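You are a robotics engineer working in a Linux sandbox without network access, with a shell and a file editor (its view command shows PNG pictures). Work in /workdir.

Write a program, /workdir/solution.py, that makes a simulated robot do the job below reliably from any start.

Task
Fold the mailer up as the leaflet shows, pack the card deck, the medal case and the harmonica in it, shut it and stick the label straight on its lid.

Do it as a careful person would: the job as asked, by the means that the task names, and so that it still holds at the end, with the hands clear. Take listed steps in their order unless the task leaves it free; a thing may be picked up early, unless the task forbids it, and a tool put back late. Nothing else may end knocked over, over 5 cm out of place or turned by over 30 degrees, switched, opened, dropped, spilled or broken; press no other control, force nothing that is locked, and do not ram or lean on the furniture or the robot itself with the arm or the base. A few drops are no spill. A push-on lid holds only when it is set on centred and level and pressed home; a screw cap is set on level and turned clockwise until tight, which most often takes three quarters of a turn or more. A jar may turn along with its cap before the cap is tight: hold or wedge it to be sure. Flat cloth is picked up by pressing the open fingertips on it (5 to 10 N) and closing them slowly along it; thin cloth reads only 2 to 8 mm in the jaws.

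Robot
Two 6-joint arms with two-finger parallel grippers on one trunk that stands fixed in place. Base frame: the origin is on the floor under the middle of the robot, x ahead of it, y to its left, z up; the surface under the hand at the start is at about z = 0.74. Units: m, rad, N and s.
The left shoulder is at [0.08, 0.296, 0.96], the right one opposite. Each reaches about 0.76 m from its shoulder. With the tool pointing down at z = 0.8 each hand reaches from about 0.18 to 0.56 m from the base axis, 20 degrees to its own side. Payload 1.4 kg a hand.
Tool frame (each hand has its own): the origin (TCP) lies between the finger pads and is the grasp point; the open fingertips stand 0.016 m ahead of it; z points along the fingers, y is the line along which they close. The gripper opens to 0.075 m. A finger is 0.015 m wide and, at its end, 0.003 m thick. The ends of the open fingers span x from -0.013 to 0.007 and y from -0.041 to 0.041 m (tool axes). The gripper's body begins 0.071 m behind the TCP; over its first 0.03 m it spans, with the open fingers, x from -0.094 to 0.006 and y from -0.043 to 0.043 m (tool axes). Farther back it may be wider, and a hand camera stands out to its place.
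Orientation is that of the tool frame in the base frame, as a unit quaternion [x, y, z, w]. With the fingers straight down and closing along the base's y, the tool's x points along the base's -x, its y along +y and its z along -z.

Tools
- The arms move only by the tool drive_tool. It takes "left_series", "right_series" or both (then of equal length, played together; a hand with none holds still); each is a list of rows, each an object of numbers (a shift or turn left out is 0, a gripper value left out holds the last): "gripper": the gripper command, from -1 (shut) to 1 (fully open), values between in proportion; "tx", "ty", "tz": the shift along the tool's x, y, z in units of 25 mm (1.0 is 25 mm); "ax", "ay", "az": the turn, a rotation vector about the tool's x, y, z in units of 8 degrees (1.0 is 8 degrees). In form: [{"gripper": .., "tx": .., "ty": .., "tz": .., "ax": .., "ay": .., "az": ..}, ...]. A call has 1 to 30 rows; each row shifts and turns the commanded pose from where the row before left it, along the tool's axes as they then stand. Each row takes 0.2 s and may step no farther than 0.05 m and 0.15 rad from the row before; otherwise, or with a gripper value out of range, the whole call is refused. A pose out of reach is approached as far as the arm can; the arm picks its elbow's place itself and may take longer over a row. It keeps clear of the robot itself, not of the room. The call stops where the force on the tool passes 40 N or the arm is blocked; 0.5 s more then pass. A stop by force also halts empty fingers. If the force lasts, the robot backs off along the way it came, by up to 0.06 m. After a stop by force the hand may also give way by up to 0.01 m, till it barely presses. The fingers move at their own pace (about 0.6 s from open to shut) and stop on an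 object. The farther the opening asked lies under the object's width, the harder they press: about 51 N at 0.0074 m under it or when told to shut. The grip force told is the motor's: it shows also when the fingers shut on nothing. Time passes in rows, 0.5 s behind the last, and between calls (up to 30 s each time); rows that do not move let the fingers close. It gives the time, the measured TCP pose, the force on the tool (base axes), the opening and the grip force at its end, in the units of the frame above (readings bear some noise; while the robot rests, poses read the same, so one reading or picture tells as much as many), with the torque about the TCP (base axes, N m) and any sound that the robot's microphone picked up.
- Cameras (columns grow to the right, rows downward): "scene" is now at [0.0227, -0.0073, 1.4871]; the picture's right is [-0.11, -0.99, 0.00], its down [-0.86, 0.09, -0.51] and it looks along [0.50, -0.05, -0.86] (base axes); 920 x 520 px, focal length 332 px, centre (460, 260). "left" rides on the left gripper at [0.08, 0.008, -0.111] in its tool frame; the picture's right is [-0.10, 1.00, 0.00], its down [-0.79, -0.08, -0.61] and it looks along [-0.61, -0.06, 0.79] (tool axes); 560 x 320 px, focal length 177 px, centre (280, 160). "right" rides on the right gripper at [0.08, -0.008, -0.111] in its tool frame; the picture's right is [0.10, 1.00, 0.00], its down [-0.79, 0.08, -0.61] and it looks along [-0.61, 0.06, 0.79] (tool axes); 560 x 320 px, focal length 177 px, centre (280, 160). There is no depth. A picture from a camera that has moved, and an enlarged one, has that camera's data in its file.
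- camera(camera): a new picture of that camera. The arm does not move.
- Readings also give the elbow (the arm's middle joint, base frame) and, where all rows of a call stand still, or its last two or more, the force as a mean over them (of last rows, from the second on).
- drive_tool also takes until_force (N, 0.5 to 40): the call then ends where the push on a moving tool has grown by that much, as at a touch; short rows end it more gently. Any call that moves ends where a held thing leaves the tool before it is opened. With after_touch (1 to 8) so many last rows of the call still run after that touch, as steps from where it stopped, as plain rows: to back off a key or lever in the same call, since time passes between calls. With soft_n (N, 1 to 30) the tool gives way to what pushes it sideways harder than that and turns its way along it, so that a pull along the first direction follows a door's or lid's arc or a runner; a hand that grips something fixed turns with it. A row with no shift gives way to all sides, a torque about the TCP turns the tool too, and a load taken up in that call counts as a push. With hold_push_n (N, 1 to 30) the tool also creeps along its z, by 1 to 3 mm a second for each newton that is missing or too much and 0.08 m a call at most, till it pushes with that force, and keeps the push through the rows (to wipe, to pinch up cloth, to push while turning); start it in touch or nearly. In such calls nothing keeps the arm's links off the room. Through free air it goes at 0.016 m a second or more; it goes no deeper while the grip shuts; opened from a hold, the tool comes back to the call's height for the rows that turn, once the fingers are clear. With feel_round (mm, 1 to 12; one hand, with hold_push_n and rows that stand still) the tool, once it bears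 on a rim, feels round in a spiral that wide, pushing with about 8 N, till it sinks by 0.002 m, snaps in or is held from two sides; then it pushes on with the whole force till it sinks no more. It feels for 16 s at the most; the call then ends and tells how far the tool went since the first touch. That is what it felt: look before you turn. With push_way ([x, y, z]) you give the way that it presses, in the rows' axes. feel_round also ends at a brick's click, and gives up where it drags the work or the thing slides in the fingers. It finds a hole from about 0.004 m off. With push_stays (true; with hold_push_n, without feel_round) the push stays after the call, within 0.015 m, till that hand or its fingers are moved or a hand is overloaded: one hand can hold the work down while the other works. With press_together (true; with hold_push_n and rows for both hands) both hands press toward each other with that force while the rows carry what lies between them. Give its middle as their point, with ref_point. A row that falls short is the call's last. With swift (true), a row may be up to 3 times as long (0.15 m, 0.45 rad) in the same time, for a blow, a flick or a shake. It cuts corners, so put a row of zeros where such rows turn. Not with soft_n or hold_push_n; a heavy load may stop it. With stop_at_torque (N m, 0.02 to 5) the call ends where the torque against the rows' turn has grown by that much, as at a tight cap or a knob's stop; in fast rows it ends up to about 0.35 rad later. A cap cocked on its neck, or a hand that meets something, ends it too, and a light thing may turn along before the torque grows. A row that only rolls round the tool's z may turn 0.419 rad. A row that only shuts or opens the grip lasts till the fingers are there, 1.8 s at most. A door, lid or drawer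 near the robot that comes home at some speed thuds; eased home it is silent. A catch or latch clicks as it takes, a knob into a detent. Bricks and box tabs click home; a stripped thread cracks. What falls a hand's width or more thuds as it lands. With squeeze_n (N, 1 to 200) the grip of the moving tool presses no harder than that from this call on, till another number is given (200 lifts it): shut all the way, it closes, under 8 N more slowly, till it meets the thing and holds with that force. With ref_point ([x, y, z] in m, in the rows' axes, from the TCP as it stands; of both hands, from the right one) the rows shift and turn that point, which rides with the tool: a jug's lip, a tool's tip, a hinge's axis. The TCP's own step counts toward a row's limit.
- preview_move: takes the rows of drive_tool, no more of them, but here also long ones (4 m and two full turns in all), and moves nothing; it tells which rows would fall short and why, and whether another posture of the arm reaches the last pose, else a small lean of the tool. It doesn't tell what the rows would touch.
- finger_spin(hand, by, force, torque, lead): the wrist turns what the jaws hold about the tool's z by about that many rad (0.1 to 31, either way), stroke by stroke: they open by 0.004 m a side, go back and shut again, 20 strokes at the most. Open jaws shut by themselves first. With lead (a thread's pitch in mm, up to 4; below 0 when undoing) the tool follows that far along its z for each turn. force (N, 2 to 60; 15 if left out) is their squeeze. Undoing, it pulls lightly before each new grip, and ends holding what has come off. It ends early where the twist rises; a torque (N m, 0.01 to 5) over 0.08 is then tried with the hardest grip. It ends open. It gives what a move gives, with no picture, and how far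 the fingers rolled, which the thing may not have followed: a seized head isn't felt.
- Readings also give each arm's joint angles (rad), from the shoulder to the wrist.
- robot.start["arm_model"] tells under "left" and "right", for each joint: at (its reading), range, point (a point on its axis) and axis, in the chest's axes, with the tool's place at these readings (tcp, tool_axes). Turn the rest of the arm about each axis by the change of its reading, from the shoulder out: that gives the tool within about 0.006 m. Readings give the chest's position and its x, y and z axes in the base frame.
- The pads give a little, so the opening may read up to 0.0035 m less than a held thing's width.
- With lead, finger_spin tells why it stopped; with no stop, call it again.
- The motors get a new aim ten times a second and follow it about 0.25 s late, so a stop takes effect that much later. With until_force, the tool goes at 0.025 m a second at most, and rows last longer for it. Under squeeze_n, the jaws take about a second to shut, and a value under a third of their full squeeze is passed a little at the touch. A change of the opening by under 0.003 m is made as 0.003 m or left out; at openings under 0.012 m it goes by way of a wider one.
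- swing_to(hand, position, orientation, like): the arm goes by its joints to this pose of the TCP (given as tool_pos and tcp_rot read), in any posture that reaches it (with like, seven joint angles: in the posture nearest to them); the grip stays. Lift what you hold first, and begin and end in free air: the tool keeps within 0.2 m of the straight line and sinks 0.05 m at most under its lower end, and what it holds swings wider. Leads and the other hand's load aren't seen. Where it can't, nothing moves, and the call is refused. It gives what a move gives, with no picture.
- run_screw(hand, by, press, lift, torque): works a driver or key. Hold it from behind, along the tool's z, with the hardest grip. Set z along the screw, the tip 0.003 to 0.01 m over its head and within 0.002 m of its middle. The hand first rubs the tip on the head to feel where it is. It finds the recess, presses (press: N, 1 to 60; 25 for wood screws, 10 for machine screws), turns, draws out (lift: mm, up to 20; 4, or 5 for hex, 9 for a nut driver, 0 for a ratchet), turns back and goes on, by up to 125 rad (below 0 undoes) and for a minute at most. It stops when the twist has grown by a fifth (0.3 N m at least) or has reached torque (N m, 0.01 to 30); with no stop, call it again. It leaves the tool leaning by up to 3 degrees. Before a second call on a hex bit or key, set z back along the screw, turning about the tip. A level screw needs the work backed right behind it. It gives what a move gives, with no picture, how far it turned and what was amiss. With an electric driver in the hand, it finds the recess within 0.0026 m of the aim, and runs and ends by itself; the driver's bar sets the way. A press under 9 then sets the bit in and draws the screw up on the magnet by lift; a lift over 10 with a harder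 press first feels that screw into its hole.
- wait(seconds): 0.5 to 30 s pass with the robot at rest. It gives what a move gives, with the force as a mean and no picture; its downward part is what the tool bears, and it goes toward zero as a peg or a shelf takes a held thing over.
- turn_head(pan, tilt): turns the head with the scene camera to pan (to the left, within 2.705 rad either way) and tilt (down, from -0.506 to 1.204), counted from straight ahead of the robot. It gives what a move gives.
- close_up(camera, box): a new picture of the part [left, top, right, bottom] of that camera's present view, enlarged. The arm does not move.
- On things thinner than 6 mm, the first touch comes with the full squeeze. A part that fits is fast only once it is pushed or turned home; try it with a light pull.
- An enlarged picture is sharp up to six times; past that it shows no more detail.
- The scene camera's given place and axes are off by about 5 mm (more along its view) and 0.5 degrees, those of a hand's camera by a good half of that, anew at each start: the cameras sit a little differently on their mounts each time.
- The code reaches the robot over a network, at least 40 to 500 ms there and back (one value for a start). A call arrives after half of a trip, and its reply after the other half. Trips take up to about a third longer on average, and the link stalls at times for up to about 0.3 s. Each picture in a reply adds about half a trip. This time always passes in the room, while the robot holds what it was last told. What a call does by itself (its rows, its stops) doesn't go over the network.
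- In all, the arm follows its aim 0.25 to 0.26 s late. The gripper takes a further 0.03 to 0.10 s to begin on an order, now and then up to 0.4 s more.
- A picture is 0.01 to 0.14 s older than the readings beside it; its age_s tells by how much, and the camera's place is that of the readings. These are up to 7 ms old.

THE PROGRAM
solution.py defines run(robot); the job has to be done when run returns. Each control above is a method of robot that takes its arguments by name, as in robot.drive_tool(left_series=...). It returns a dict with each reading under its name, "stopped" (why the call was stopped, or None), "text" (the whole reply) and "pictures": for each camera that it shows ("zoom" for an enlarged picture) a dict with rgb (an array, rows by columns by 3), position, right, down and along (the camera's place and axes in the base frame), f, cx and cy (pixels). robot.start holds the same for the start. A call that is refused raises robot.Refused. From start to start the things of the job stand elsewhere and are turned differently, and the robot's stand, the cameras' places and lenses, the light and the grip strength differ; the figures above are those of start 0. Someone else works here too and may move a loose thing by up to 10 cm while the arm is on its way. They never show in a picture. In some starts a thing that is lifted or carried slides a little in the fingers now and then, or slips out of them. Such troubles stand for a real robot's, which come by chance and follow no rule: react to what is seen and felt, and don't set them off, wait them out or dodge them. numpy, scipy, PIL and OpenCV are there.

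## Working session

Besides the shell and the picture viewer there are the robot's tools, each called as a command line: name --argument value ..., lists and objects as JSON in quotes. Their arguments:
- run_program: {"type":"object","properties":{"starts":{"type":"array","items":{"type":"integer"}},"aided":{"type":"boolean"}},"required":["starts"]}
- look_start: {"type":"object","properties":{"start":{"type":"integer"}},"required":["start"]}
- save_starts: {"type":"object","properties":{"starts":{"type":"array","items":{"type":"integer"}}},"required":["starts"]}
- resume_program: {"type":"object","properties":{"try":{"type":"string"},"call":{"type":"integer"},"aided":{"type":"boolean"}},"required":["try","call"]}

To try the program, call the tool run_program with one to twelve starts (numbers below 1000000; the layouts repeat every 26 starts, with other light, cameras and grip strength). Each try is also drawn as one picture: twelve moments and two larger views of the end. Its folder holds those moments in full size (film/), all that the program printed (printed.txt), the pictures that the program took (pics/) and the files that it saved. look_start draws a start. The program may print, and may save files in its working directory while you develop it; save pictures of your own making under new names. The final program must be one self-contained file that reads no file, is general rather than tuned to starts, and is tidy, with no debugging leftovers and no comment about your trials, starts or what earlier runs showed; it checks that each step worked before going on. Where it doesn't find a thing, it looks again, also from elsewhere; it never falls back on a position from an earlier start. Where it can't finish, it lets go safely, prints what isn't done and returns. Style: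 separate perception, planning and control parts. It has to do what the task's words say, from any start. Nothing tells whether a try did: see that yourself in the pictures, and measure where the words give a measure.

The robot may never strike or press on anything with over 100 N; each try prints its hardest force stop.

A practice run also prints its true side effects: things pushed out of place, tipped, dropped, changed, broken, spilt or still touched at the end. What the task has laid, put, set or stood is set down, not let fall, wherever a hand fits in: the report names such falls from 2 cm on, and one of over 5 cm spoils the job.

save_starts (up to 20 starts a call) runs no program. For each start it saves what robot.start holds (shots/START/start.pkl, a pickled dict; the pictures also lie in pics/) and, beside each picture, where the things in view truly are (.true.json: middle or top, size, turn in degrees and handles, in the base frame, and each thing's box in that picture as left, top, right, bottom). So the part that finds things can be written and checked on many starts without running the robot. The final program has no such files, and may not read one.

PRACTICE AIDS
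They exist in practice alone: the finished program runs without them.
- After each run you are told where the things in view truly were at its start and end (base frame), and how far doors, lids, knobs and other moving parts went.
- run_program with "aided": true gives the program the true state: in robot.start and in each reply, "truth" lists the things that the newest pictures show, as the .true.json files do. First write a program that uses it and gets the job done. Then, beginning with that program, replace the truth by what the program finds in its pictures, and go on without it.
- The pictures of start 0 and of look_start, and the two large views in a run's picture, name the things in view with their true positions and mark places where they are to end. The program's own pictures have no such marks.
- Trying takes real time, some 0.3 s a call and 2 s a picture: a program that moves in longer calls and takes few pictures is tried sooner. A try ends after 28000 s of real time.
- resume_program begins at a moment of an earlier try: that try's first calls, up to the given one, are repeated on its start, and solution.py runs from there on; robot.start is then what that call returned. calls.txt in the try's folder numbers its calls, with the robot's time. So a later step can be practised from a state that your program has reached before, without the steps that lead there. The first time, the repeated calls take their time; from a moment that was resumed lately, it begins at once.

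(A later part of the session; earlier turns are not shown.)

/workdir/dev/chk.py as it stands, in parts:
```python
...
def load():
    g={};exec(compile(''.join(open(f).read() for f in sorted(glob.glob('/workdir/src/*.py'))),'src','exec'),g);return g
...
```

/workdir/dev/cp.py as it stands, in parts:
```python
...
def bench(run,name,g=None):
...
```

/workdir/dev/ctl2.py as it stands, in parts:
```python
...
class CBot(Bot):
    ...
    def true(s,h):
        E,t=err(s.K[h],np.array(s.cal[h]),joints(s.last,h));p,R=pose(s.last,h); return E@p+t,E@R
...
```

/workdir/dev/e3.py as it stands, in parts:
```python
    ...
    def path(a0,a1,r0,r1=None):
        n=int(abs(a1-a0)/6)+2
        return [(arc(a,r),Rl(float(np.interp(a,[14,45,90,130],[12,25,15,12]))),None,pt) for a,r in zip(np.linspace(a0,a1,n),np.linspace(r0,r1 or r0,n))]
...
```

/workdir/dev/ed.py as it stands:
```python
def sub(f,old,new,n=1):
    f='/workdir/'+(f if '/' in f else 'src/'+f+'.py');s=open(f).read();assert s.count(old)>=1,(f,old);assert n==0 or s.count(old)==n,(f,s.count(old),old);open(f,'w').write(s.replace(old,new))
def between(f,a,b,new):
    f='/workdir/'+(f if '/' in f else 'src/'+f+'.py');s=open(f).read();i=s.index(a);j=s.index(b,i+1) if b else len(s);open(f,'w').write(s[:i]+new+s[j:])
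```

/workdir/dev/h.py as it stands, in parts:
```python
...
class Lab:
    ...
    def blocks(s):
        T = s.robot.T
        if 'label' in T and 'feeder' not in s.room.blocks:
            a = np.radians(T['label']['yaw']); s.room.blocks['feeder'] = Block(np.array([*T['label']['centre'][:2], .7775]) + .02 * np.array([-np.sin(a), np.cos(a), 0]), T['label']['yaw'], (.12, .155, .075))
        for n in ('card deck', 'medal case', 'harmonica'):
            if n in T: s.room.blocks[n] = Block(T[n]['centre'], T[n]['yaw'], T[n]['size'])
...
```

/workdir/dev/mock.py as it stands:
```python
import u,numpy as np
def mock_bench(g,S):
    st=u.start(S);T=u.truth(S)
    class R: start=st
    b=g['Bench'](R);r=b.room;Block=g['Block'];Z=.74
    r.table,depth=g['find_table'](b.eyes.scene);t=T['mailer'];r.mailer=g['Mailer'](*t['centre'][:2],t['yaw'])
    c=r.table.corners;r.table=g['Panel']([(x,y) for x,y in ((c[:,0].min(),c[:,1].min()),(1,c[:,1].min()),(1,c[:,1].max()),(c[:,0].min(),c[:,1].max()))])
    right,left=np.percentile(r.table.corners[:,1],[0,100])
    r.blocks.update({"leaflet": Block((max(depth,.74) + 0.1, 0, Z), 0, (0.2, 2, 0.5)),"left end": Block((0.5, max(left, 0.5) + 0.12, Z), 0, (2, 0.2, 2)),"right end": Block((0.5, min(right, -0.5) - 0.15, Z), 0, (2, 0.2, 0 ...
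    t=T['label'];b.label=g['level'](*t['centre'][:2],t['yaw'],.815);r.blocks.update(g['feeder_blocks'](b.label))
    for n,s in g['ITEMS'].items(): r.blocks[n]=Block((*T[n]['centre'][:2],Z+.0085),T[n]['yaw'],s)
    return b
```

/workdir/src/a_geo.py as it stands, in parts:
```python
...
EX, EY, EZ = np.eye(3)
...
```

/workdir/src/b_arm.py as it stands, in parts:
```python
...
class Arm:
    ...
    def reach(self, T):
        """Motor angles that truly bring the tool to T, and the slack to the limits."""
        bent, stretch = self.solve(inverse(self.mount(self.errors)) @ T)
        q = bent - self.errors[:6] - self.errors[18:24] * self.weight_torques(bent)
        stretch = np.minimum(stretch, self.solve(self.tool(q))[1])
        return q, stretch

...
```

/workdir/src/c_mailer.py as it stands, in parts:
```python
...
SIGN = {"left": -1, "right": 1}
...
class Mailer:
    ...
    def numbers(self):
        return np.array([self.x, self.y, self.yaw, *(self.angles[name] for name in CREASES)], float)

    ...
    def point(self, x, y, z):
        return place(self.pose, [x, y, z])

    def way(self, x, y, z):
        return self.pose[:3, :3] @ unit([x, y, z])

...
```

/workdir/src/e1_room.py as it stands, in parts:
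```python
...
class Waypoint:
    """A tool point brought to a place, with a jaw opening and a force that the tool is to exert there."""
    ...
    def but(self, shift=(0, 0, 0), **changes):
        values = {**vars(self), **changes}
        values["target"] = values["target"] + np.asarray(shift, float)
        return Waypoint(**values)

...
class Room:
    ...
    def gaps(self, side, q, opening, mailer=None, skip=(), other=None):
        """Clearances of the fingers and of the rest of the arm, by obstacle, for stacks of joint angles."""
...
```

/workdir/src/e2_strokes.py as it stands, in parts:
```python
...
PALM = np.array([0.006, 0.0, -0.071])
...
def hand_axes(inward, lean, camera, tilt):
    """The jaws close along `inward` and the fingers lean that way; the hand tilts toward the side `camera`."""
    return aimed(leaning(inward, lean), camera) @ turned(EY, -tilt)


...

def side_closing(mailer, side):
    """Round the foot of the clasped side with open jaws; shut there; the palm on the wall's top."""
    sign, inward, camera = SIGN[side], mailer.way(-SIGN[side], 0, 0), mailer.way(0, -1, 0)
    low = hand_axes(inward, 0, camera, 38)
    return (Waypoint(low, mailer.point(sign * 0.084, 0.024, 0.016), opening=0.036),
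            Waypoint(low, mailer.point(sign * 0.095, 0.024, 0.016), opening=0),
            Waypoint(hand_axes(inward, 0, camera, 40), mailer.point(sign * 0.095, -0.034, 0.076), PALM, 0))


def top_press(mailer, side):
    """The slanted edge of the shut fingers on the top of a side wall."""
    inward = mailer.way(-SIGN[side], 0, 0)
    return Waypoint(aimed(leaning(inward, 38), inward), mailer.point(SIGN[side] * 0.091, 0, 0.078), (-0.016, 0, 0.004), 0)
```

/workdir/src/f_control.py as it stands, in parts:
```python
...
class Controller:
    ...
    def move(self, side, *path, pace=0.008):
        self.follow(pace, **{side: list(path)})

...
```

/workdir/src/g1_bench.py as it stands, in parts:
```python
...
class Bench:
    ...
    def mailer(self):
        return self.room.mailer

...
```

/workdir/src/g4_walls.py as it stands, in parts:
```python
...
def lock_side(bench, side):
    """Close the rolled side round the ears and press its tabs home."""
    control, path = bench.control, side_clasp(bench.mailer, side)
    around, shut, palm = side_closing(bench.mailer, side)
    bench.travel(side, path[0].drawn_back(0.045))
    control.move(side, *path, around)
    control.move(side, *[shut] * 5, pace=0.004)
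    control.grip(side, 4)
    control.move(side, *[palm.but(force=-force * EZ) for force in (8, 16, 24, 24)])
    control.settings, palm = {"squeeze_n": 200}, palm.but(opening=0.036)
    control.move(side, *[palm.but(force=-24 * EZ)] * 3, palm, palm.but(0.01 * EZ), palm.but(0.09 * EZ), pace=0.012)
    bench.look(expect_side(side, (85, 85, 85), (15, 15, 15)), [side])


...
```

```bash
cd /workdir && cp -r src old/src16 && cat > /tmp/e1.py <<'EOF'
import sys; sys.path.insert(0,'dev')
from ed import *
between('e2_strokes','def side_closing','def top_press','''def side_closing(mailer, side):
    """Round the foot of the clasped side with open jaws; shut there; the palm on the wall's top, and on its inner edge."""
    sign, inward, camera = SIGN[side], mailer.way(-SIGN[side], 0, 0), mailer.way(0, -1, 0)
    low = hand_axes(inward, 0, camera, 38)
    return (Waypoint(low, mailer.point(sign * 0.084, 0.024, 0.016), opening=0.036),
            Waypoint(low, mailer.point(sign * 0.095, 0.024, 0.016), opening=0),
            Waypoint(hand_axes(inward, 0, camera, 40), mailer.point(sign * 0.095, -0.034, 0.076), PALM, 0),
            Waypoint(hand_axes(inward, -10, camera, 40), mailer.point(sign * 0.0898, -0.034, 0.076), PALM, 0.021))


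''')
sub('g4_walls','''    around, shut, palm = side_closing(bench.mailer, side)
''','''    around, shut, palm, leant = side_closing(bench.mailer, side)
''')
sub('g4_walls','''    control.move(side, *[palm.but(force=-force * EZ) for force in (8, 16, 24, 24)])
    control.settings, palm = {"squeeze_n": 200}, palm.but(opening=0.036)
    control.move(side, *[palm.but(force=-24 * EZ)] * 3, palm, palm.but(0.01 * EZ), palm.but(0.09 * EZ), pace=0.012)
''','''    control.move(side, *[palm.but(force=-force * EZ) for force in (8, 16, 16, 3)])
    control.settings, free = {"squeeze_n": 200}, leant.but(opening=0.036)
    control.move(side, *[leant.but(force=-force * EZ) for force in (3, 3, 12, 24, 24)], *[free.but(force=-24 * EZ)] * 3,
                 free, free.but(0.01 * EZ), free.but(0.09 * EZ), pace=0.012)
''')
EOF
python3 /tmp/e1.py; cat dev/ed.py; sed -n 80,274p src/e1_room.py
```

```text
def sub(f,old,new,n=1):
    f='/workdir/'+(f if '/' in f else 'src/'+f+'.py');s=open(f).read();assert s.count(old)>=1,(f,old);assert n==0 or s.count(old)==n,(f,s.count(old),old);open(f,'w').write(s.replace(old,new))
def between(f,a,b,new):
    f='/workdir/'+(f if '/' in f else 'src/'+f+'.py');s=open(f).read();i=s.index(a);j=s.index(b,i+1) if b else len(s);open(f,'w').write(s[:i]+new+s[j:])
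        """Clearances of the fingers and of the rest of the arm, by obstacle, for stacks of joint angles."""
        centres, radii = self.hands[side].arm.spheres(q, opening)
        distances = {name: block.distance(centres) for name, block in self.blocks.items() if name not in skip}
        distances["table"] = centres[..., 2] - TABLE_Z
        if "body" not in skip:
            distances["body"] = from_body(centres)
        mailer = mailer or self.mailer
        if mailer and "mailer" not in skip:
            distances["mailer"] = mailer.distance(centres, skip)
        if "arm" not in skip:
            partner = self.hands[OTHER[side]]
            theirs, their_radii = partner.arm.spheres(*(other or (partner.q, partner.opening)))
            squares = dot(centres, centres)[..., None] + dot(theirs, theirs) - 2 * centres @ theirs.T
            distances["arm"] = (np.sqrt(np.maximum(squares, 0)) - their_radii).min(-1) - ARM_GAP
        return {name: ((d - radii)[..., :FINGER_COUNT].min(-1), (d - radii)[..., FINGER_COUNT:].min(-1))
                for name, d in distances.items()}

    def clearance(self, side, q, opening, **options):
        return np.min([np.minimum(*pair) for pair in self.gaps(side, q, opening, **options).values()], axis=0)

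    def poke_margin(self, side, q, mailer, opening=0):
        """Clearance from things, where the very ends of the fingers may touch."""
        centres, radii = self.hands[side].arm.spheres(q, opening)
        allowance = np.zeros(len(radii))
        allowance[:FINGER_COUNT] = np.tile(np.interp(FINGER_SPHERES[:, 3], [-0.05, -0.01, 0.008], [0, 0.008, 0.03]), 2)
        distances = [centres[..., 2] - TABLE_Z, mailer.distance(centres)]
        distances += [block.distance(centres) for block in self.blocks.values()]
        return (np.min(distances, axis=0) - radii + allowance).min(-1)

    def robot_margin(self, side, q, others=None, opening=0):
        """Clearance from the robot's own body and from postures of the other arm (its present one by default)."""
        partner = self.hands[OTHER[side]]
        centres, radii = self.hands[side].arm.spheres(q, opening)
        centres, radii, nearest = centres[..., BULKY, :], radii[BULKY], from_body(centres)[..., BULKY]
        for posture in partner.postures() if others is None else others:
            theirs, their_radii = (values[BULKY] for values in partner.arm.spheres(*posture))
            squares = dot(centres, centres)[..., None] + dot(theirs, theirs) - 2 * centres @ theirs.T
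            nearest = np.minimum(nearest, (np.sqrt(np.maximum(squares, 0)) - their_radii).min(-1) - ARM_GAP)
        return np.minimum((nearest - radii).min(-1), self.hands[side].from_barred(q))

    def route(self, side, begin, end, opening, margin=0.02, skip=()):
        """Joint angles from begin to end between which straight lines keep clear, or None."""
        arm = self.hands[side].arm
        at_ends = self.clearance(side, np.array([begin, end]), opening, skip=skip)
        tips = place(arm.tool(np.array([begin, end])), TIP)

        def is_free(a, b):
            q = np.linspace(a, b, int(np.abs(b - a).max() / 0.04) + 2)
            away = np.linalg.norm(place(arm.tool(q), TIP)[:, None] - tips, axis=-1)
            needed = np.minimum(margin, (at_ends - 0.002 + 0.2 * away).min(-1))
            return bool(np.all(self.clearance(side, q, opening, skip=skip) >= needed))

        def escapes(q):
            T = arm.tool(q)
            for shift in (0.06 * EZ, -0.06 * T[:3, 2], 0.12 * EZ, -0.12 * T[:3, 2], 0.06 * EZ - 0.06 * T[:3, 2]):
                angles, slack = arm.solve(frame(T[:3, :3], T[:3, 3] + shift))
                if slack > 0:
                    yield angles

        if is_free(begin, end):
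            return [begin, end]
        trees = [[[q]] + [[q, via] for via in escapes(q) if is_free(q, via)] for q in (begin, end)]
        for first in trees[0]:
            for last in trees[1]:
                if is_free(first[-1], last[-1]):
                    return first + last[::-1]
        random = np.random.default_rng(0)
        for attempt in range(300):
            grown, facing = trees[attempt % 2], trees[1 - attempt % 2]
            via = grown[random.integers(len(grown))][-1] if attempt % 3 else (begin + end) / 2
            via = via + random.normal(0, 0.25, 6) * [1, 1, 1, 1, 1, 2] + [0, -0.1, 0, 0, 0, 0]
            if arm.solve(arm.tool(via))[1] < 0.05 or np.any(via < arm.limits[:, 0]) or np.any(via > arm.limits[:, 1]):
                continue
            branch, partner = (min(tree, key=lambda b: np.abs(b[-1] - via).sum()) for tree in (grown, facing))
            if is_free(branch[-1], via):
                grown.append(branch + [via])
                if is_free(via, partner[-1]):
                    joined = grown[-1] + partner[::-1]
                    return joined[::-1] if attempt % 2 else joined
        return None


TIP_CORNERS = TIP + np.array([(x, y, 0) for x in (-0.005, 0.005) for y in (-0.003, 0.003)])
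POKE_AXES = np.array([aimed(leaning(turned(EZ, way) @ EX, lean), turned(EZ, way + roll) @ EX)
                      for lean in (8, 20, 32, 44, 56, 68) for way in range(0, 360, 45 if lean < 10 else 20)
                      for roll in range(0, 360, 30)])


class Touch:
    """A spot that the shut fingertips press on, the way they press, the force and the mailer's shape meanwhile."""

    def __init__(self, spot, way, force, mailer):
        self.spot, self.way, self.force, self.mailer = spot, unit(way), np.array(force, float), mailer

    def tool_points(self, axes):
        """The part of the tips that meets the spot first."""
        weights = np.exp((self.way @ axes) @ TIP_CORNERS.T / 0.0007)
        return weights @ TIP_CORNERS / weights.sum(-1, keepdims=True)

    def waypoint(self, axes):
        return Waypoint(axes, self.spot, self.tool_points(axes), 0, self.force)


def rate_pokes(room, side, touch, axes, others):
    """Joint angles and margins (m) for the tool axes that may serve for a touch."""
    arm = room.hands[side].arm
    axes = axes[axes[:, :, 2] @ touch.way > -0.15]
    q, slack = arm.reach(frame(axes, touch.spot - (axes @ touch.tool_points(axes)[..., None])[..., 0]))
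    keep = slack > 0.08
    axes, q, slack = axes[keep], q[keep], slack[keep]
    give = touch.force @ arm.jacobian(q, TIP)[:, :3] / JOINT_STIFFNESS
    aims = q + give
    margin = np.minimum(np.minimum(slack, arm.solve(arm.tool(aims))[1]) * 0.08, (0.3 - np.abs(give).max(1)) * 0.2)
    for stage in range(3):
        keep = np.argsort(-margin)[:np.clip(np.sum(margin > 0.002), 40, None)]
        axes, q, aims, margin = axes[keep], q[keep], aims[keep], margin[keep]
        if stage == 0:
            margin = np.minimum(margin, room.poke_margin(side, q, touch.mailer))
        elif stage == 1:
            for angles in (q, aims):
                margin = np.minimum(margin, room.robot_margin(side, angles, others))
    return axes, q, margin


def plan_pokes(room, side, touches, keys=6, others=None):
    """Waypoints for a row of touches, with the tool turned so that it keeps clear; and the least margin."""
    chosen = np.unique(np.linspace(0, len(touches) - 1, keys).round().astype(int))
    layers, costs, links = [], None, []
    for k in chosen:
        axes, q, margin = rate_pokes(room, side, touches[k], POKE_AXES, others)
        if len(q) == 0:
            return None, -np.inf
        own = np.exp(-margin / 0.007) + 0.01 * np.abs(q[:, 5]) + 0.03 * axes[:, 2, 2]
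        if layers:
            total = costs[:, None] + 0.3 * np.sum((layers[-1][1][:, None] - q) ** 2, axis=-1)
            links.append(total.argmin(0))
            own = own + total.min(0)
        costs = own
        layers.append((axes, q, margin))
    picks = [costs.argmin()]
    for link in links[::-1]:
        picks.insert(0, link[picks[0]])
    key_q = np.array([layer[1][i] for layer, i in zip(layers, picks)])
    q = np.stack([np.interp(np.arange(len(touches)), chosen, column) for column in key_q.T], -1)
    axes = room.hands[side].arm.true_tool(q)[:, :3, :3]
    return [t.waypoint(a) for t, a in zip(touches, axes)], min(layer[2][i] for layer, i in zip(layers, picks))


HOLD_AXES = np.array([aimed(leaning(turned(EZ, way) @ EX, lean), turned(EZ, way + roll) @ EX)
                      for lean in (10, 20, 30, 40) for way in range(0, 360, 20) for roll in range(0, 360, 30)])


def some(things, count):
    return [things[k] for k in np.linspace(0, len(things) - 1, count).round().astype(int)]


def postures_on(hand, path, count=5):
    """Commanded joint angles and openings here and there along a path."""
    path = some(path, count)
    return [(q, w.opening or 0) for q, w in zip(sum(hand.motor_aims(path)), path)]


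def plan_hold(room, side, spots, shapes, others, force, opening):
    """How to press the card down at one of some spots, clear of its shapes and of the other arm's postures.

    Open jaws press with both tips, which keeps the card from swivelling. Gives the waypoint and its margin."""
    arm, choices = room.hands[side].arm, HOLD_AXES[np.abs(HOLD_AXES[:, 2, 1]) * opening < 1e-6]
    axes, spots = np.tile(choices, (len(spots), 1, 1)), np.repeat(spots, len(choices), 0)
    q, slack = arm.reach(frame(axes, spots - axes @ TIP))
    J = arm.jacobian(q, TIP)[:, :3]
    give = -J[:, 2] / JOINT_STIFFNESS
    yielding = np.maximum(np.abs(give).max(1) / 0.2, np.linalg.norm(J @ give[..., None], axis=(1, 2)) / 0.125)
    forces = np.minimum(force, 1 / yielding)
    aims = q + give * forces[:, None]
    margin = np.minimum(np.minimum(slack, arm.solve(arm.tool(aims))[1]) * 0.08, 0.025)

    def from_things(k):
        gaps = room.gaps(side, q[k], opening, skip=["mailer", "arm"])
        return np.min([body if name == "table" else np.minimum(tips + 0.008, body) for name, (tips, body) in gaps.items()], 0)

    def from_card(k):
        gaps = [room.gaps(side, q[k], opening, shape, shape.lying() + ["arm"])["mailer"] for shape in shapes]
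        return np.min([np.minimum(tips + 0.008, body) for tips, body in gaps], 0)

    def from_robot(k):
        return np.minimum(*(room.robot_margin(side, angles[k], others, opening) for angles in (q, aims)))

    live = np.flatnonzero(slack > 0.15)
    if len(live) == 0:
        return None, -np.inf
    for clearance in (from_things, from_robot, from_card):
        margin[live] = np.minimum(margin[live], clearance(live))
        live = live[np.argsort(-margin[live] - 0.0005 * forces[live])[:max(60, len(live) // 2)]]
    best = live[np.argmax((margin + 0.0005 * forces - 0.004 * axes[:, 2, 2] - 0.001 * np.abs(q[:, 5]))[live])]
    return Waypoint(axes[best], spots[best], opening=opening, force=-forces[best] * EZ), margin[best]
```

```bash
cd /workdir && cat src/g2_survey.py src/d3_things.py
```

```text
# ======================================================================
# The job: finding things and calibrating
# ======================================================================

LOOKOUTS = ((0.22, 0.41, 1.01), (0.33, 0.17, 1.0), (0.4, 0.42, 0.96), (0.23, 0.24, 1.0))
FLAT = [0.3] * len(CREASES)


def look_out(bench, lookout):
    for side in SIDES:
        bench.park(side, lookout)
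    return bench.eyes.overview()


def measure_blank(bench, rough):
    view = bench.eyes.close_up(place(rough.pose, OUTLINE), 0.03)
    bench.room.mailer, wrong = fit_mailer([view], rough, np.r_[0.01, 0.01, 2.4, FLAT], rough)
    return view, wrong


def find_mailer(bench):
    """Find the table and the flat blank on it, and set the head's camera right by the blank."""
    bench.control.take(bench.robot.turn_head(pan=0, tilt=1.05))
    for lookout in LOOKOUTS:
        view = look_out(bench, lookout)
        bench.room.table, depth = find_table(view)
        rough, score = find_blank(view)
        depth = max(depth, place(rough.pose, OUTLINE)[:, 0].max() + 0.02)
        right, left = np.percentile(bench.room.table.corners[:, 1], [0, 100])
        bench.room.blocks.update({"leaflet": Block((depth + 0.1, 0, TABLE_Z), 0, (0.2, 2, 0.5)),
                                  "left end": Block((0.5, max(left, 0.5) + 0.12, TABLE_Z), 0, (2, 0.2, 2)),
                                  "right end": Block((0.5, min(right, -0.5) - 0.15, TABLE_Z), 0, (2, 0.2, 0.2))})
        if score > 0.45:
            view, wrong = measure_blank(bench, rough)
            if locate_camera(view, bench.mailer, np.repeat([0.006, 0.009], 3)) is not None:
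                bench.eyes.scene_correction = view.pose @ inverse(view.stated)
                return
    raise Setback("the mailer is not to be seen")


def find_mailer_again(bench, creases):
    """With the hands away, look for the mailer ever farther from where and how it should be."""
    def near(mailer, spread, slid):
        bench.room.mailer = mailer
        return bench.measure({name: (mailer.angles[name], spread) for name in creases}, (), slid)

    look_out(bench, LOOKOUTS[0])
    guess, fits = bench.mailer, []
    for spread, slid in ((20, 0.015), (30, 0.03), (20, 0.06), (45, 0.03), (30, 0.08), (45, 0.05)):
        fits.append(near(guess, spread, slid))
        for narrowed in (slid / 3, 0.004):
            fits.append(near(min(fits, key=lambda fit: fit[1])[0], spread, narrowed))
        mailer, wrong = min(fits, key=lambda fit: fit[1])
        if wrong < 0.05:
            break
    bench.room.mailer = mailer
    bench.look({name: (mailer.angles[name], 5) for name in creases})


def calibrate(bench, side):
    """Learn an arm's errors from what its camera sees of the flat blank."""
    hand, eyes, blank = bench.hands[side], bench.eyes, bench.mailer
    sightings = []
    for q in plan_sightings(bench.room, side, eyes.mounts[side], 9):
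        pose = hand.arm.true_tool(q)
        bench.travel(side, Waypoint(pose[:3, :3], place(pose, TIP), opening=WIDE_OPEN), 0.05, exact=False)
        view = eyes.from_hand(side)
        information = locate_camera(view, blank, np.repeat([0.015, 0.05] if len(sightings) < 3 else [0.01, 0.025], 3))
        if information is not None:
            sightings.append((hand.q, view.pose, information))
            hand.arm.errors, misfits = fit_arm(hand.arm, eyes.mounts[side], sightings)
    bench.park(side, LOOKOUTS[0])
    measure_blank(bench, find_blank(eyes.overview())[0])
    moved = np.abs(bench.mailer.pose - blank.pose)
    if moved[:2, 3].max() > 0.002 or moved[0, :2].max() > 0.01:
        raise Setback("the mailer has moved")
    if len(sightings) < 6 or np.median(misfits) > 2.5:
        raise Setback(f"the {side} hand's camera does not agree with its arm")


def sight_thing(bench, name, view, middle, half):
    """Note where an item or the label lies, if the view shows it well enough."""
    room = bench.room
    if name == "label":
        label, score = find_feeder(view, middle, half)
        if score > 0.5:
            bench.label = label
            room.blocks.update(feeder_blocks(label))
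        return score > 0.5
    others = [block for other, block in room.blocks.items() if other != name and other in (*ITEMS, "feeder", "label")]
    item, score = find_item(view, name, middle, half, hidden_by(view, room.mailer, others))
    if score > 0.55:
        known = room.blocks.get(name, item)
        room.blocks[name] = Block(item.centre, known.yaw + wrap(item.yaw - known.yaw, 180), item.size)
    return score > 0.55


def find_things(bench, names):
    """Look for things all over the table, with the arms here and there, till each one has been seen."""
    missing = list(names)
    for lookout in LOOKOUTS:
        view = look_out(bench, lookout)
        for name in list(missing):
            if sight_thing(bench, name, view, (0.47, 0), (0.33, 0.68)):
                middle = bench.label[:3, 3] if name == "label" else bench.room.blocks[name].centre
                if sight_thing(bench, name, bench.eyes.close_up(middle, 0.11), middle, (0.03, 0.03)):
                    missing.remove(name)
        if not missing:
            return
    raise Setback("not to be seen: " + ", ".join(missing))


# ======================================================================
# Perception: things on the table
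# ======================================================================

def rectangle(width, depth, middle=(0, 0)):
    return np.array([(-1, -1), (1, -1), (1, 1), (-1, 1)]) * [width / 2, depth / 2] + middle


def plane_map(view, image, plane, half, step):
    """An image resampled on a plane, within `half` of the plane's origin; rows run along y, columns along x."""
    x, y = (np.arange(-round(h / step), round(h / step) + 1) * step for h in half)
    return view.sample(image, place(plane, np.stack(np.meshgrid(x, y, 0.0), -1)[:, :, 0]))


def painted(polygons, radius, step):
    """A square map that is 1 inside the polygons."""
    middle = round(radius / step)
    canvas = np.zeros((2 * middle + 1,) * 2, np.uint8)
    for polygon in polygons:
        cv2.fillConvexPoly(canvas, np.round((polygon / step + middle) * 16).astype(np.int32), 255, cv2.LINE_AA, 4)
    return canvas.astype(np.float32) / 255


def match_shape(view, plane, half, yaws, step, shape, inside, around, band):
    """Where a shape lies on a plane: (x, y, yaw) in the plane's frame, and a score up to 1.

    `shape` gives convex polygons for a yaw; `inside` and `around` are images that are 1 where a pixel
    fits the shape or the band around it, -1 where it does not and 0 where it tells nothing."""
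    radius = max(np.linalg.norm(polygon, axis=1).max() for polygon in shape(0)) + band + 0.02
    maps = [plane_map(view, image, plane, np.add(half, round(radius / step) * step), step) for image in (inside, around)]
    best = (np.zeros(3), -np.inf)
    for yaw in yaws:
        body = painted(shape(yaw), radius, step)
        ring = cv2.dilate(body, disc(band / step)) - body
        score = sum(cv2.matchTemplate(image, part / part.sum() / 2, cv2.TM_CCORR) for image, part in zip(maps, (body, ring)))
        if score.max() > best[1]:
            rows, columns = np.nonzero(score > score.max() - 0.003)
            best = (np.r_[(np.array([columns.mean(), rows.mean()]) - np.array(score.shape[::-1]) // 2) * step, yaw], score.max())
    return best


def spun(polygon, yaw):
    return polygon @ turned(EZ, yaw)[:2, :2].T


def signed(fits, misfits):
    return fits.astype(np.float32) - misfits


def find_blank(view):
    """The flat blank's rough place, and a score."""
    def shape(yaw):
        return [spun(panel.corners[:, :2], yaw) for panel in PANELS.values()]

    agreement = signed(view.card, view.table)
    (x, y, yaw), score = match_shape(view, level(0.42, 0, 0), (0.3, 0.45), range(0, 360, 3), 0.006, shape,
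                                     agreement, -agreement, 0.025)
    return Mailer(0.42 + x, y, wrap(yaw)), score


def hidden_by(view, mailer, blocks):
    """The pixels that show the mailer or one of the blocks."""
    canvas = np.zeros(view.light.shape, np.uint8)
    solids = [block.corners() for block in blocks]
    if mailer:
        solids += [place(T, PANELS[name].corners) for name, T in mailer.frames().items()]
    for corners in solids:
        if np.all((corners - view.eye) @ view.pose[:3, 2] > 0.01):
            cv2.fillConvexPoly(canvas, cv2.convexHull(view.pixels(corners).astype(np.int32)), 1)
    return cv2.dilate(canvas, disc(1)) > 0


def item_pixels(view, name):
    if name == "card deck":
        mask = (view.blue > 0.55) & (view.red < 0)
    elif name == "medal case":
        mask = view.red > 0.75 - 0.15 * np.minimum(view.blue, 0)
    else:
        mask = ~view.table & (view.light > view.ground_light - 0.55) & (view.blue < 0.4) & (view.red < 0.6)
    return mask.astype(np.uint8)


def find_item(view, name, middle, half, hidden, floor=TABLE_Z):
    """An item that lies flat within `half` of `middle`, and a score."""
    size = np.array(ITEMS[name])
    z = floor + size[2] / 2
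    mask = item_pixels(view, name)
    width = view.scale(np.r_[middle[:2], z]) * 0.003
    mask = cv2.morphologyEx(mask, cv2.MORPH_CLOSE, disc(max(width, 1))) > 0
    ground = view.table
    if name == "harmonica":
        mask &= ~hidden
    else:
        ground = ground | view.card
    where, yaws = np.array(middle[:2], float), np.arange(0, 180, 6)
    for step in (0.004, 0.0015):
        lean = (where - view.eye[:2]) * size[2] / 2 / (view.eye[2] - z)

        def shape(yaw):
            top = spun(rectangle(*size[:2]), yaw)
            return [cv2.convexHull(np.r_[top + lean, top - lean].astype(np.float32))[:, 0]]

        agreement = signed(mask, ground & ~mask)
        found, score = match_shape(view, level(*where, 0, z), half, yaws, step, shape, agreement, -agreement, 0.008)
        where, yaws, half = where + found[:2], found[2] + np.arange(-8, 9), (0.012, 0.012)
    return Block((*where, z), found[2], size), score


def label_pixels(view):
    paper = (np.abs(view.red - 0.07) < 0.1) & (np.abs(view.blue - 0.18) < 0.14) & ~view.table
    return paper & (view.light > view.ground_light)


def find_label(view, plane, half, yaws, ground):
    """The label's frame, if it lies in `plane` with `ground` pixels around it, and a score."""
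    width = view.scale(plane[:3, 3]) * 0.005
    white = cv2.morphologyEx(label_pixels(view).astype(np.uint8), cv2.MORPH_CLOSE, disc(max(width, 1))) > 0
    inside, around = signed(white, ground & ~white), signed(ground & ~white, white)
    for step in (0.003, 0.001):
        found, score = match_shape(view, plane, half, yaws, step, lambda yaw: [spun(rectangle(*LABEL), yaw)],
                                   inside, around, 0.008)
        plane, yaws, half = plane @ level(*found, 0), np.arange(-5, 5.1, 0.5), (0.008, 0.008)
    return plane, score


def find_feeder(view, middle, half):
    """The frame of the label on its feeder, whose overhanging end lies toward -y, and a score."""
    feeder = (view.blue > 0.11) & (view.red < 0.13) & (view.light < view.ground_light - 0.3)
    label, score = find_label(view, level(*middle[:2], 0, LABEL_Z), half, np.arange(0, 180, 4), feeder | view.table)
    ends = [np.mean(plane_map(view, feeder, label @ level(0, y, 0, 0), (0.04, 0.012), 0.003)) for y in (0.08, -0.08)]
    return label @ level(0, 0, 180 * (ends[1] > ends[0]), 0), min(score, max(ends))


def find_table(view):
    """The part of the table top that is seen, as a panel, and how far ahead it is free of the leaflet."""
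    plane, half, step = level(0.55, 0, 0), np.array([0.5, 0.9]), 0.005
    green = plane_map(view, view.table & (view.light > view.ground_light - 0.7), plane, half, step) > 0.5
    count, labels = cv2.connectedComponents(cv2.morphologyEx(green.astype(np.uint8), cv2.MORPH_OPEN, disc(2)))
    patches = [np.argwhere(labels == k)[:, ::-1] * step - half + plane[:2, 3] for k in range(1, count)]
    spots = np.concatenate([patch for patch in patches if len(patch) > max(map(len, patches)) / 8])
    table = Panel(cv2.approxPolyDP(cv2.convexHull(spots.astype(np.float32)), 0.004, True)[:, 0])
    depths = [spots[np.abs(spots[:, 1] - y) < 0.03, 0].max(initial=0) for y in np.arange(-0.2, 0.3, 0.02)]
    return table, max(np.percentile(depths, 15), 0.72)
```

```bash
cd /workdir && cat dev/chk.py dev/cp.py; grep -n "def feeder_blocks" -A12 src/*.py; grep -hE "plan_label|LOOK.*LID=9" runs/08[2-5]_start*/log.txt | grep plan_label | sort | uniq -c
```

```text
# offline check of strokes: chk(g,b,side,path,shapes)
import sys;sys.path.insert(0,'/workdir/dev')
import glob,numpy as np,u
from mock import mock_bench
np.set_printoptions(suppress=True,linewidth=200,precision=2)
def load():
    g={};exec(compile(''.join(open(f).read() for f in sorted(glob.glob('/workdir/src/*.py'))),'src','exec'),g);return g
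def chk(b,side,path,shapes=None,tag=''):
    h=b.hands[side];q,s=h.arm.reach(np.array([w.pose for w in path]));_,push=h.motor_aims(path);s2=h.arm.solve(h.arm.tool(q+push))[1]
    out=[]
    for k,w in enumerate(path):
        G=b.room.gaps(side,q[k],w.opening or 0,mailer=shapes[k*len(shapes)//len(path)] if shapes else None,skip=['arm','card deck','medal case','harmonica'])
        n=min(G,key=lambda n:G[n][1]);out.append((G[n][1],n,k))
    print(tag,side,'slack %.2f@%d cmd %.2f'%(s.min(),s.argmin(),s2.min()),'give %.2f'%abs(push).max(),'body %.0f %s@%d'%(min(out)[0]*1e3,*min(out)[1:]),'n',len(path))
# load a checkpoint's bench offline:  g,b=bench('082_start0','5_back')
import sys;sys.path.insert(0,'/workdir/dev')
from chk import *
import pickle
def bench(run,name,g=None):
    g=g or load()
    def thaw(o,memo):
        if isinstance(o,dict): return {k:thaw(v,memo) for k,v in o.items()}
        if isinstance(o,list): return [thaw(v,memo) for v in o]
        if isinstance(o,tuple) and len(o) and isinstance(o[0],str) and o[0][0]=='@':
            if o[0]=='@robot': return None
            if o[0]=='@obj':
                x=memo[o[1]]=object.__new__(g[o[2]]);vars(x).update(thaw(o[3],memo))
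            return memo[o[1]]
        return o
    return g,thaw(pickle.load(open(f'/workdir/runs/{run}/cp_{name}.pkl','rb'))['bench'],{})
src/c_mailer.py:171:def feeder_blocks(label):
src/c_mailer.py-172-    """The feeder under a label, and the label's end that juts out from it."""
src/c_mailer.py-173-    return {"feeder": Block(place(label, [0, 0.038, -0.0375]), yaw_of(label), (0.12, 0.118, 0.075)),
src/c_mailer.py-174-            "label": Block(place(label, [0, -0.033, -0.002]), yaw_of(label), (0.07, 0.024, 0.004))}
src/c_mailer.py-175-
src/c_mailer.py-176-
src/c_mailer.py-177-ITEMS = {"card deck": (0.088, 0.056, 0.017), "medal case": (0.08, 0.05, 0.017), "harmonica": (0.102, 0.027, 0.017)}
src/c_mailer.py-178-LABEL = (0.07, 0.09)
src/c_mailer.py-179-LABEL_Z = TABLE_Z + 0.075
src/c_mailer.py-180-PLATFORM = Block((-0.05, 0, 0.885), 0, (0.41, 0.84, 0.045))
src/c_mailer.py-181-TRUNK = Block((-0.03, 0, 1.1), 0, (0.18, 0.14, 0.9))
      1   plan_label  (-15, -1) 36 28 (0.43 -0.00 -89.86)
      1   plan_label  (-15, -1) 36 36 (0.43 -0.00 -93.72)
      1   plan_label  (-15, -1) 36 36 (0.43 -0.00 -93.80)
      1   plan_label  (-15, -1) 36 36 (0.43 -0.00 -93.84)
      1   plan_label  (-15, -1) 36 36 (0.43 -0.00 -94.35)
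      1   plan_label  (-15, -1) 36 44 (0.43 -0.00 -93.79)
      1   plan_label  (-15, -1) 36 44 (0.43 -0.02 -99.22)
      1   plan_label  (-15, -1) 52 36 (0.42 -0.00 -94.32)
      1   plan_label  (-30, -1) 36 28 (0.45 0.03 -68.59)
      1   plan_label  (-30, -1) 36 36 (0.42 -0.00 -93.02)
      1   plan_label  (-30, -1) 36 36 (0.43 -0.00 -89.92)
      1   plan_label  (-30, -1) 36 36 (0.43 -0.00 -93.54)
      1   plan_label  (-30, -1) 36 36 (0.44 0.04 -65.00)
      1   plan_label  (-30, -1) 44 36 (0.43 -0.00 -91.54)
      1   plan_label  (-30, -1) 44 36 (0.43 0.01 -89.47)
      1   plan_label  (-30, -1) 44 36 (0.44 -0.00 -94.21)
      4   plan_label  (0, 1) 36 28 (0.44 0.04 -65.00)
      1   plan_label  (0, 1) 36 36 (0.43 0.04 -71.26)
      2   plan_label  (15, 1) 36 28 (0.44 0.00 -68.00)
      1   plan_label  (30, 1) 52 28 (0.44 0.00 -68.00)
```

```bash
cd /workdir/dev && cat mock.py | head -60; cat > lb1.py <<'EOF'
from cp import *
import json
g,b=bench('085_start0','10')
def truth(s):
    T={}
    for f in glob.glob(f'/workdir/shots/{s}/**/*.true.json',recursive=True):
        d=json.load(open(f)); d=d['things'] if isinstance(d,dict) else d
        T.update({x['name']:x for x in d})
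    return T
def setup(s):
    t=truth(s)['label']; L=g['level'](*t['centre'][:2],t['yaw'],g['LABEL_Z']); b.room.blocks.update(g['feeder_blocks'](L)); b.label=L; return L,t
if __name__=='__main__':
  for s in range(26):
    L,t=setup(s)
    grip,tb,lb,box=g['plan_label'](b.room,L)
    P=sum(g['label_taking'](L,grip,tb),[]); q,sl=b.hands['right'].arm.reach(np.array([w.pose for w in P]))
    G=b.room.gaps('right',q,0.04,mailer=box,skip=['arm'])
    lay=sum(g['label_laying'](box,grip,lb),[]); q2,sl2=b.hands['right'].arm.reach(np.array([w.pose for w in lay]))
    print(s,np.round(t['centre'][:2],2),t['yaw'],grip,tb,lb,np.round(box.numbers()[:3],2),'box gap %.0f'%(1e3*np.min(G['mailer'])),'slack %.2f %.2f'%(sl.min(),sl2.min()),'body %.0f'%(1e3*np.min(G['body'])))
EOF
python3 lb1.py
```

```text
import u,numpy as np
def mock_bench(g,S):
    st=u.start(S);T=u.truth(S)
    class R: start=st
    b=g['Bench'](R);r=b.room;Block=g['Block'];Z=.74
    r.table,depth=g['find_table'](b.eyes.scene);t=T['mailer'];r.mailer=g['Mailer'](*t['centre'][:2],t['yaw'])
    c=r.table.corners;r.table=g['Panel']([(x,y) for x,y in ((c[:,0].min(),c[:,1].min()),(1,c[:,1].min()),(1,c[:,1].max()),(c[:,0].min(),c[:,1].max()))])
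    right,left=np.percentile(r.table.corners[:,1],[0,100])
    r.blocks.update({"leaflet": Block((max(depth,.74) + 0.1, 0, Z), 0, (0.2, 2, 0.5)),"left end": Block((0.5, max(left, 0.5) + 0.12, Z), 0, (2, 0.2, 2)),"right end": Block((0.5, min(right, -0.5) - 0.15, Z), 0, (2, 0.2, 0.2))})
    t=T['label'];b.label=g['level'](*t['centre'][:2],t['yaw'],.815);r.blocks.update(g['feeder_blocks'](b.label))
    for n,s in g['ITEMS'].items(): r.blocks[n]=Block((*T[n]['centre'][:2],Z+.0085),T[n]['yaw'],s)
    return b
0 [ 0.49 -0.24] -114.0 (-15, -1) 36 44 [  0.43  -0.   -93.79] box gap 5 slack 0.60 0.62 body 86
1 [ 0.46 -0.36] -73.0 (-15, -1) 36 44 [  0.43  -0.   -93.79] box gap 178 slack 0.17 0.62 body 20
2 [ 0.56 -0.47] -71.0 (15, 1) 36 28 [  0.44   0.   -68.  ] box gap 250 slack 0.60 0.38 body 54
3 [ 0.35 -0.48] -103.0 (-15, -1) 52 44 [  0.43  -0.   -93.79] box gap 246 slack 0.20 0.62 body 25
4 [ 0.48 -0.51] -87.0 (-15, -1) 36 44 [  0.43  -0.   -93.79] box gap 268 slack 0.19 0.62 body 45
5 [ 0.61 -0.36] -108.0 (-15, -1) 36 44 [  0.43  -0.   -93.79] box gap 81 slack 0.85 0.62 body 76
6 [ 0.46 -0.32] -88.0 (-15, -1) 36 44 [  0.43  -0.   -93.79] box gap 107 slack 0.30 0.62 body 38
7 [ 0.45 -0.47] -80.0 (30, 1) 36 28 [  0.44   0.   -68.  ] box gap 264 slack 0.39 0.47 body 62
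8 [ 0.57 -0.25] -86.0 (-15, -1) 36 44 [  0.43  -0.   -93.79] box gap 38 slack 0.68 0.62 body 89
9 [ 0.62 -0.27] -63.0 (-15, -1) 36 44 [  0.43  -0.   -93.79] box gap 102 slack 0.26 0.62 body 85
10 [ 0.45 -0.2 ] -107.0 (-30, -1) 36 36 [  0.44   0.04 -65.  ] box gap -5 slack 0.46 0.56 body 55
11 [ 0.63 -0.38] -52.0 (0, 1) 36 28 [  0.44   0.04 -65.  ] box gap 257 slack 0.56 0.34 body 49
12 [ 0.52 -0.32] -88.0 (-15, -1) 36 44 [  0.43  -0.   -93.79] box gap 100 slack 0.55 0.62 body 85
13 [ 0.49 -0.3 ] -92.0 (-15, -1) 36 44 [  0.43  -0.   -93.79] box gap 81 slack 0.51 0.62 body 70
14 [ 0.62 -0.43] -86.0 (-15, -1) 36 44 [  0.43  -0.   -93.79] box gap 194 slack 0.37 0.62 body 83
15 [ 0.4  -0.37] -105.0 (-15, -1) 44 44 [  0.43  -0.   -93.79] box gap 111 slack 0.37 0.62 body 21
16 [ 0.35 -0.39] -72.0 (30, 1) 52 28 [  0.44   0.   -68.  ] box gap 228 slack 0.28 0.47 body 5
17 [ 0.48 -0.36] -61.0 (30, 1) 36 28 [  0.44   0.   -68.  ] box gap 237 slack 0.26 0.47 body 56
18 [ 0.43 -0.46] -50.0 (0, 1) 36 28 [  0.44   0.04 -65.  ] box gap 289 slack 0.50 0.34 body 54
19 [ 0.57 -0.34] -52.0 (15, 1) 36 28 [  0.44   0.   -68.  ] box gap 225 slack 0.54 0.38 body 51
20 [ 0.51 -0.47] -63.0 (15, 1) 36 28 [  0.44   0.   -68.  ] box gap 260 slack 0.37 0.38 body 52
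21 [ 0.62 -0.18] -99.0 (-15, -1) 36 44 [  0.43  -0.   -93.79] box gap 15 slack 0.75 0.62 body 63
22 [ 0.38 -0.39] -79.0 (-15, -1) 52 44 [  0.43  -0.   -93.79] box gap 195 slack 0.14 0.62 body 31
23 [ 0.6  -0.34] -126.0 (-15, -1) 36 44 [  0.43  -0.   -93.79] box gap 71 slack 0.63 0.62 body 59
24 [ 0.63 -0.42] -78.0 (-15, -1) 36 44 [  0.43  -0.   -93.79] box gap 211 slack 0.26 0.62 body 82
25 [ 0.39 -0.28] -92.0 (-15, -1) 44 44 [  0.43  -0.   -93.79] box gap 65 slack 0.35 0.62 body 15
```

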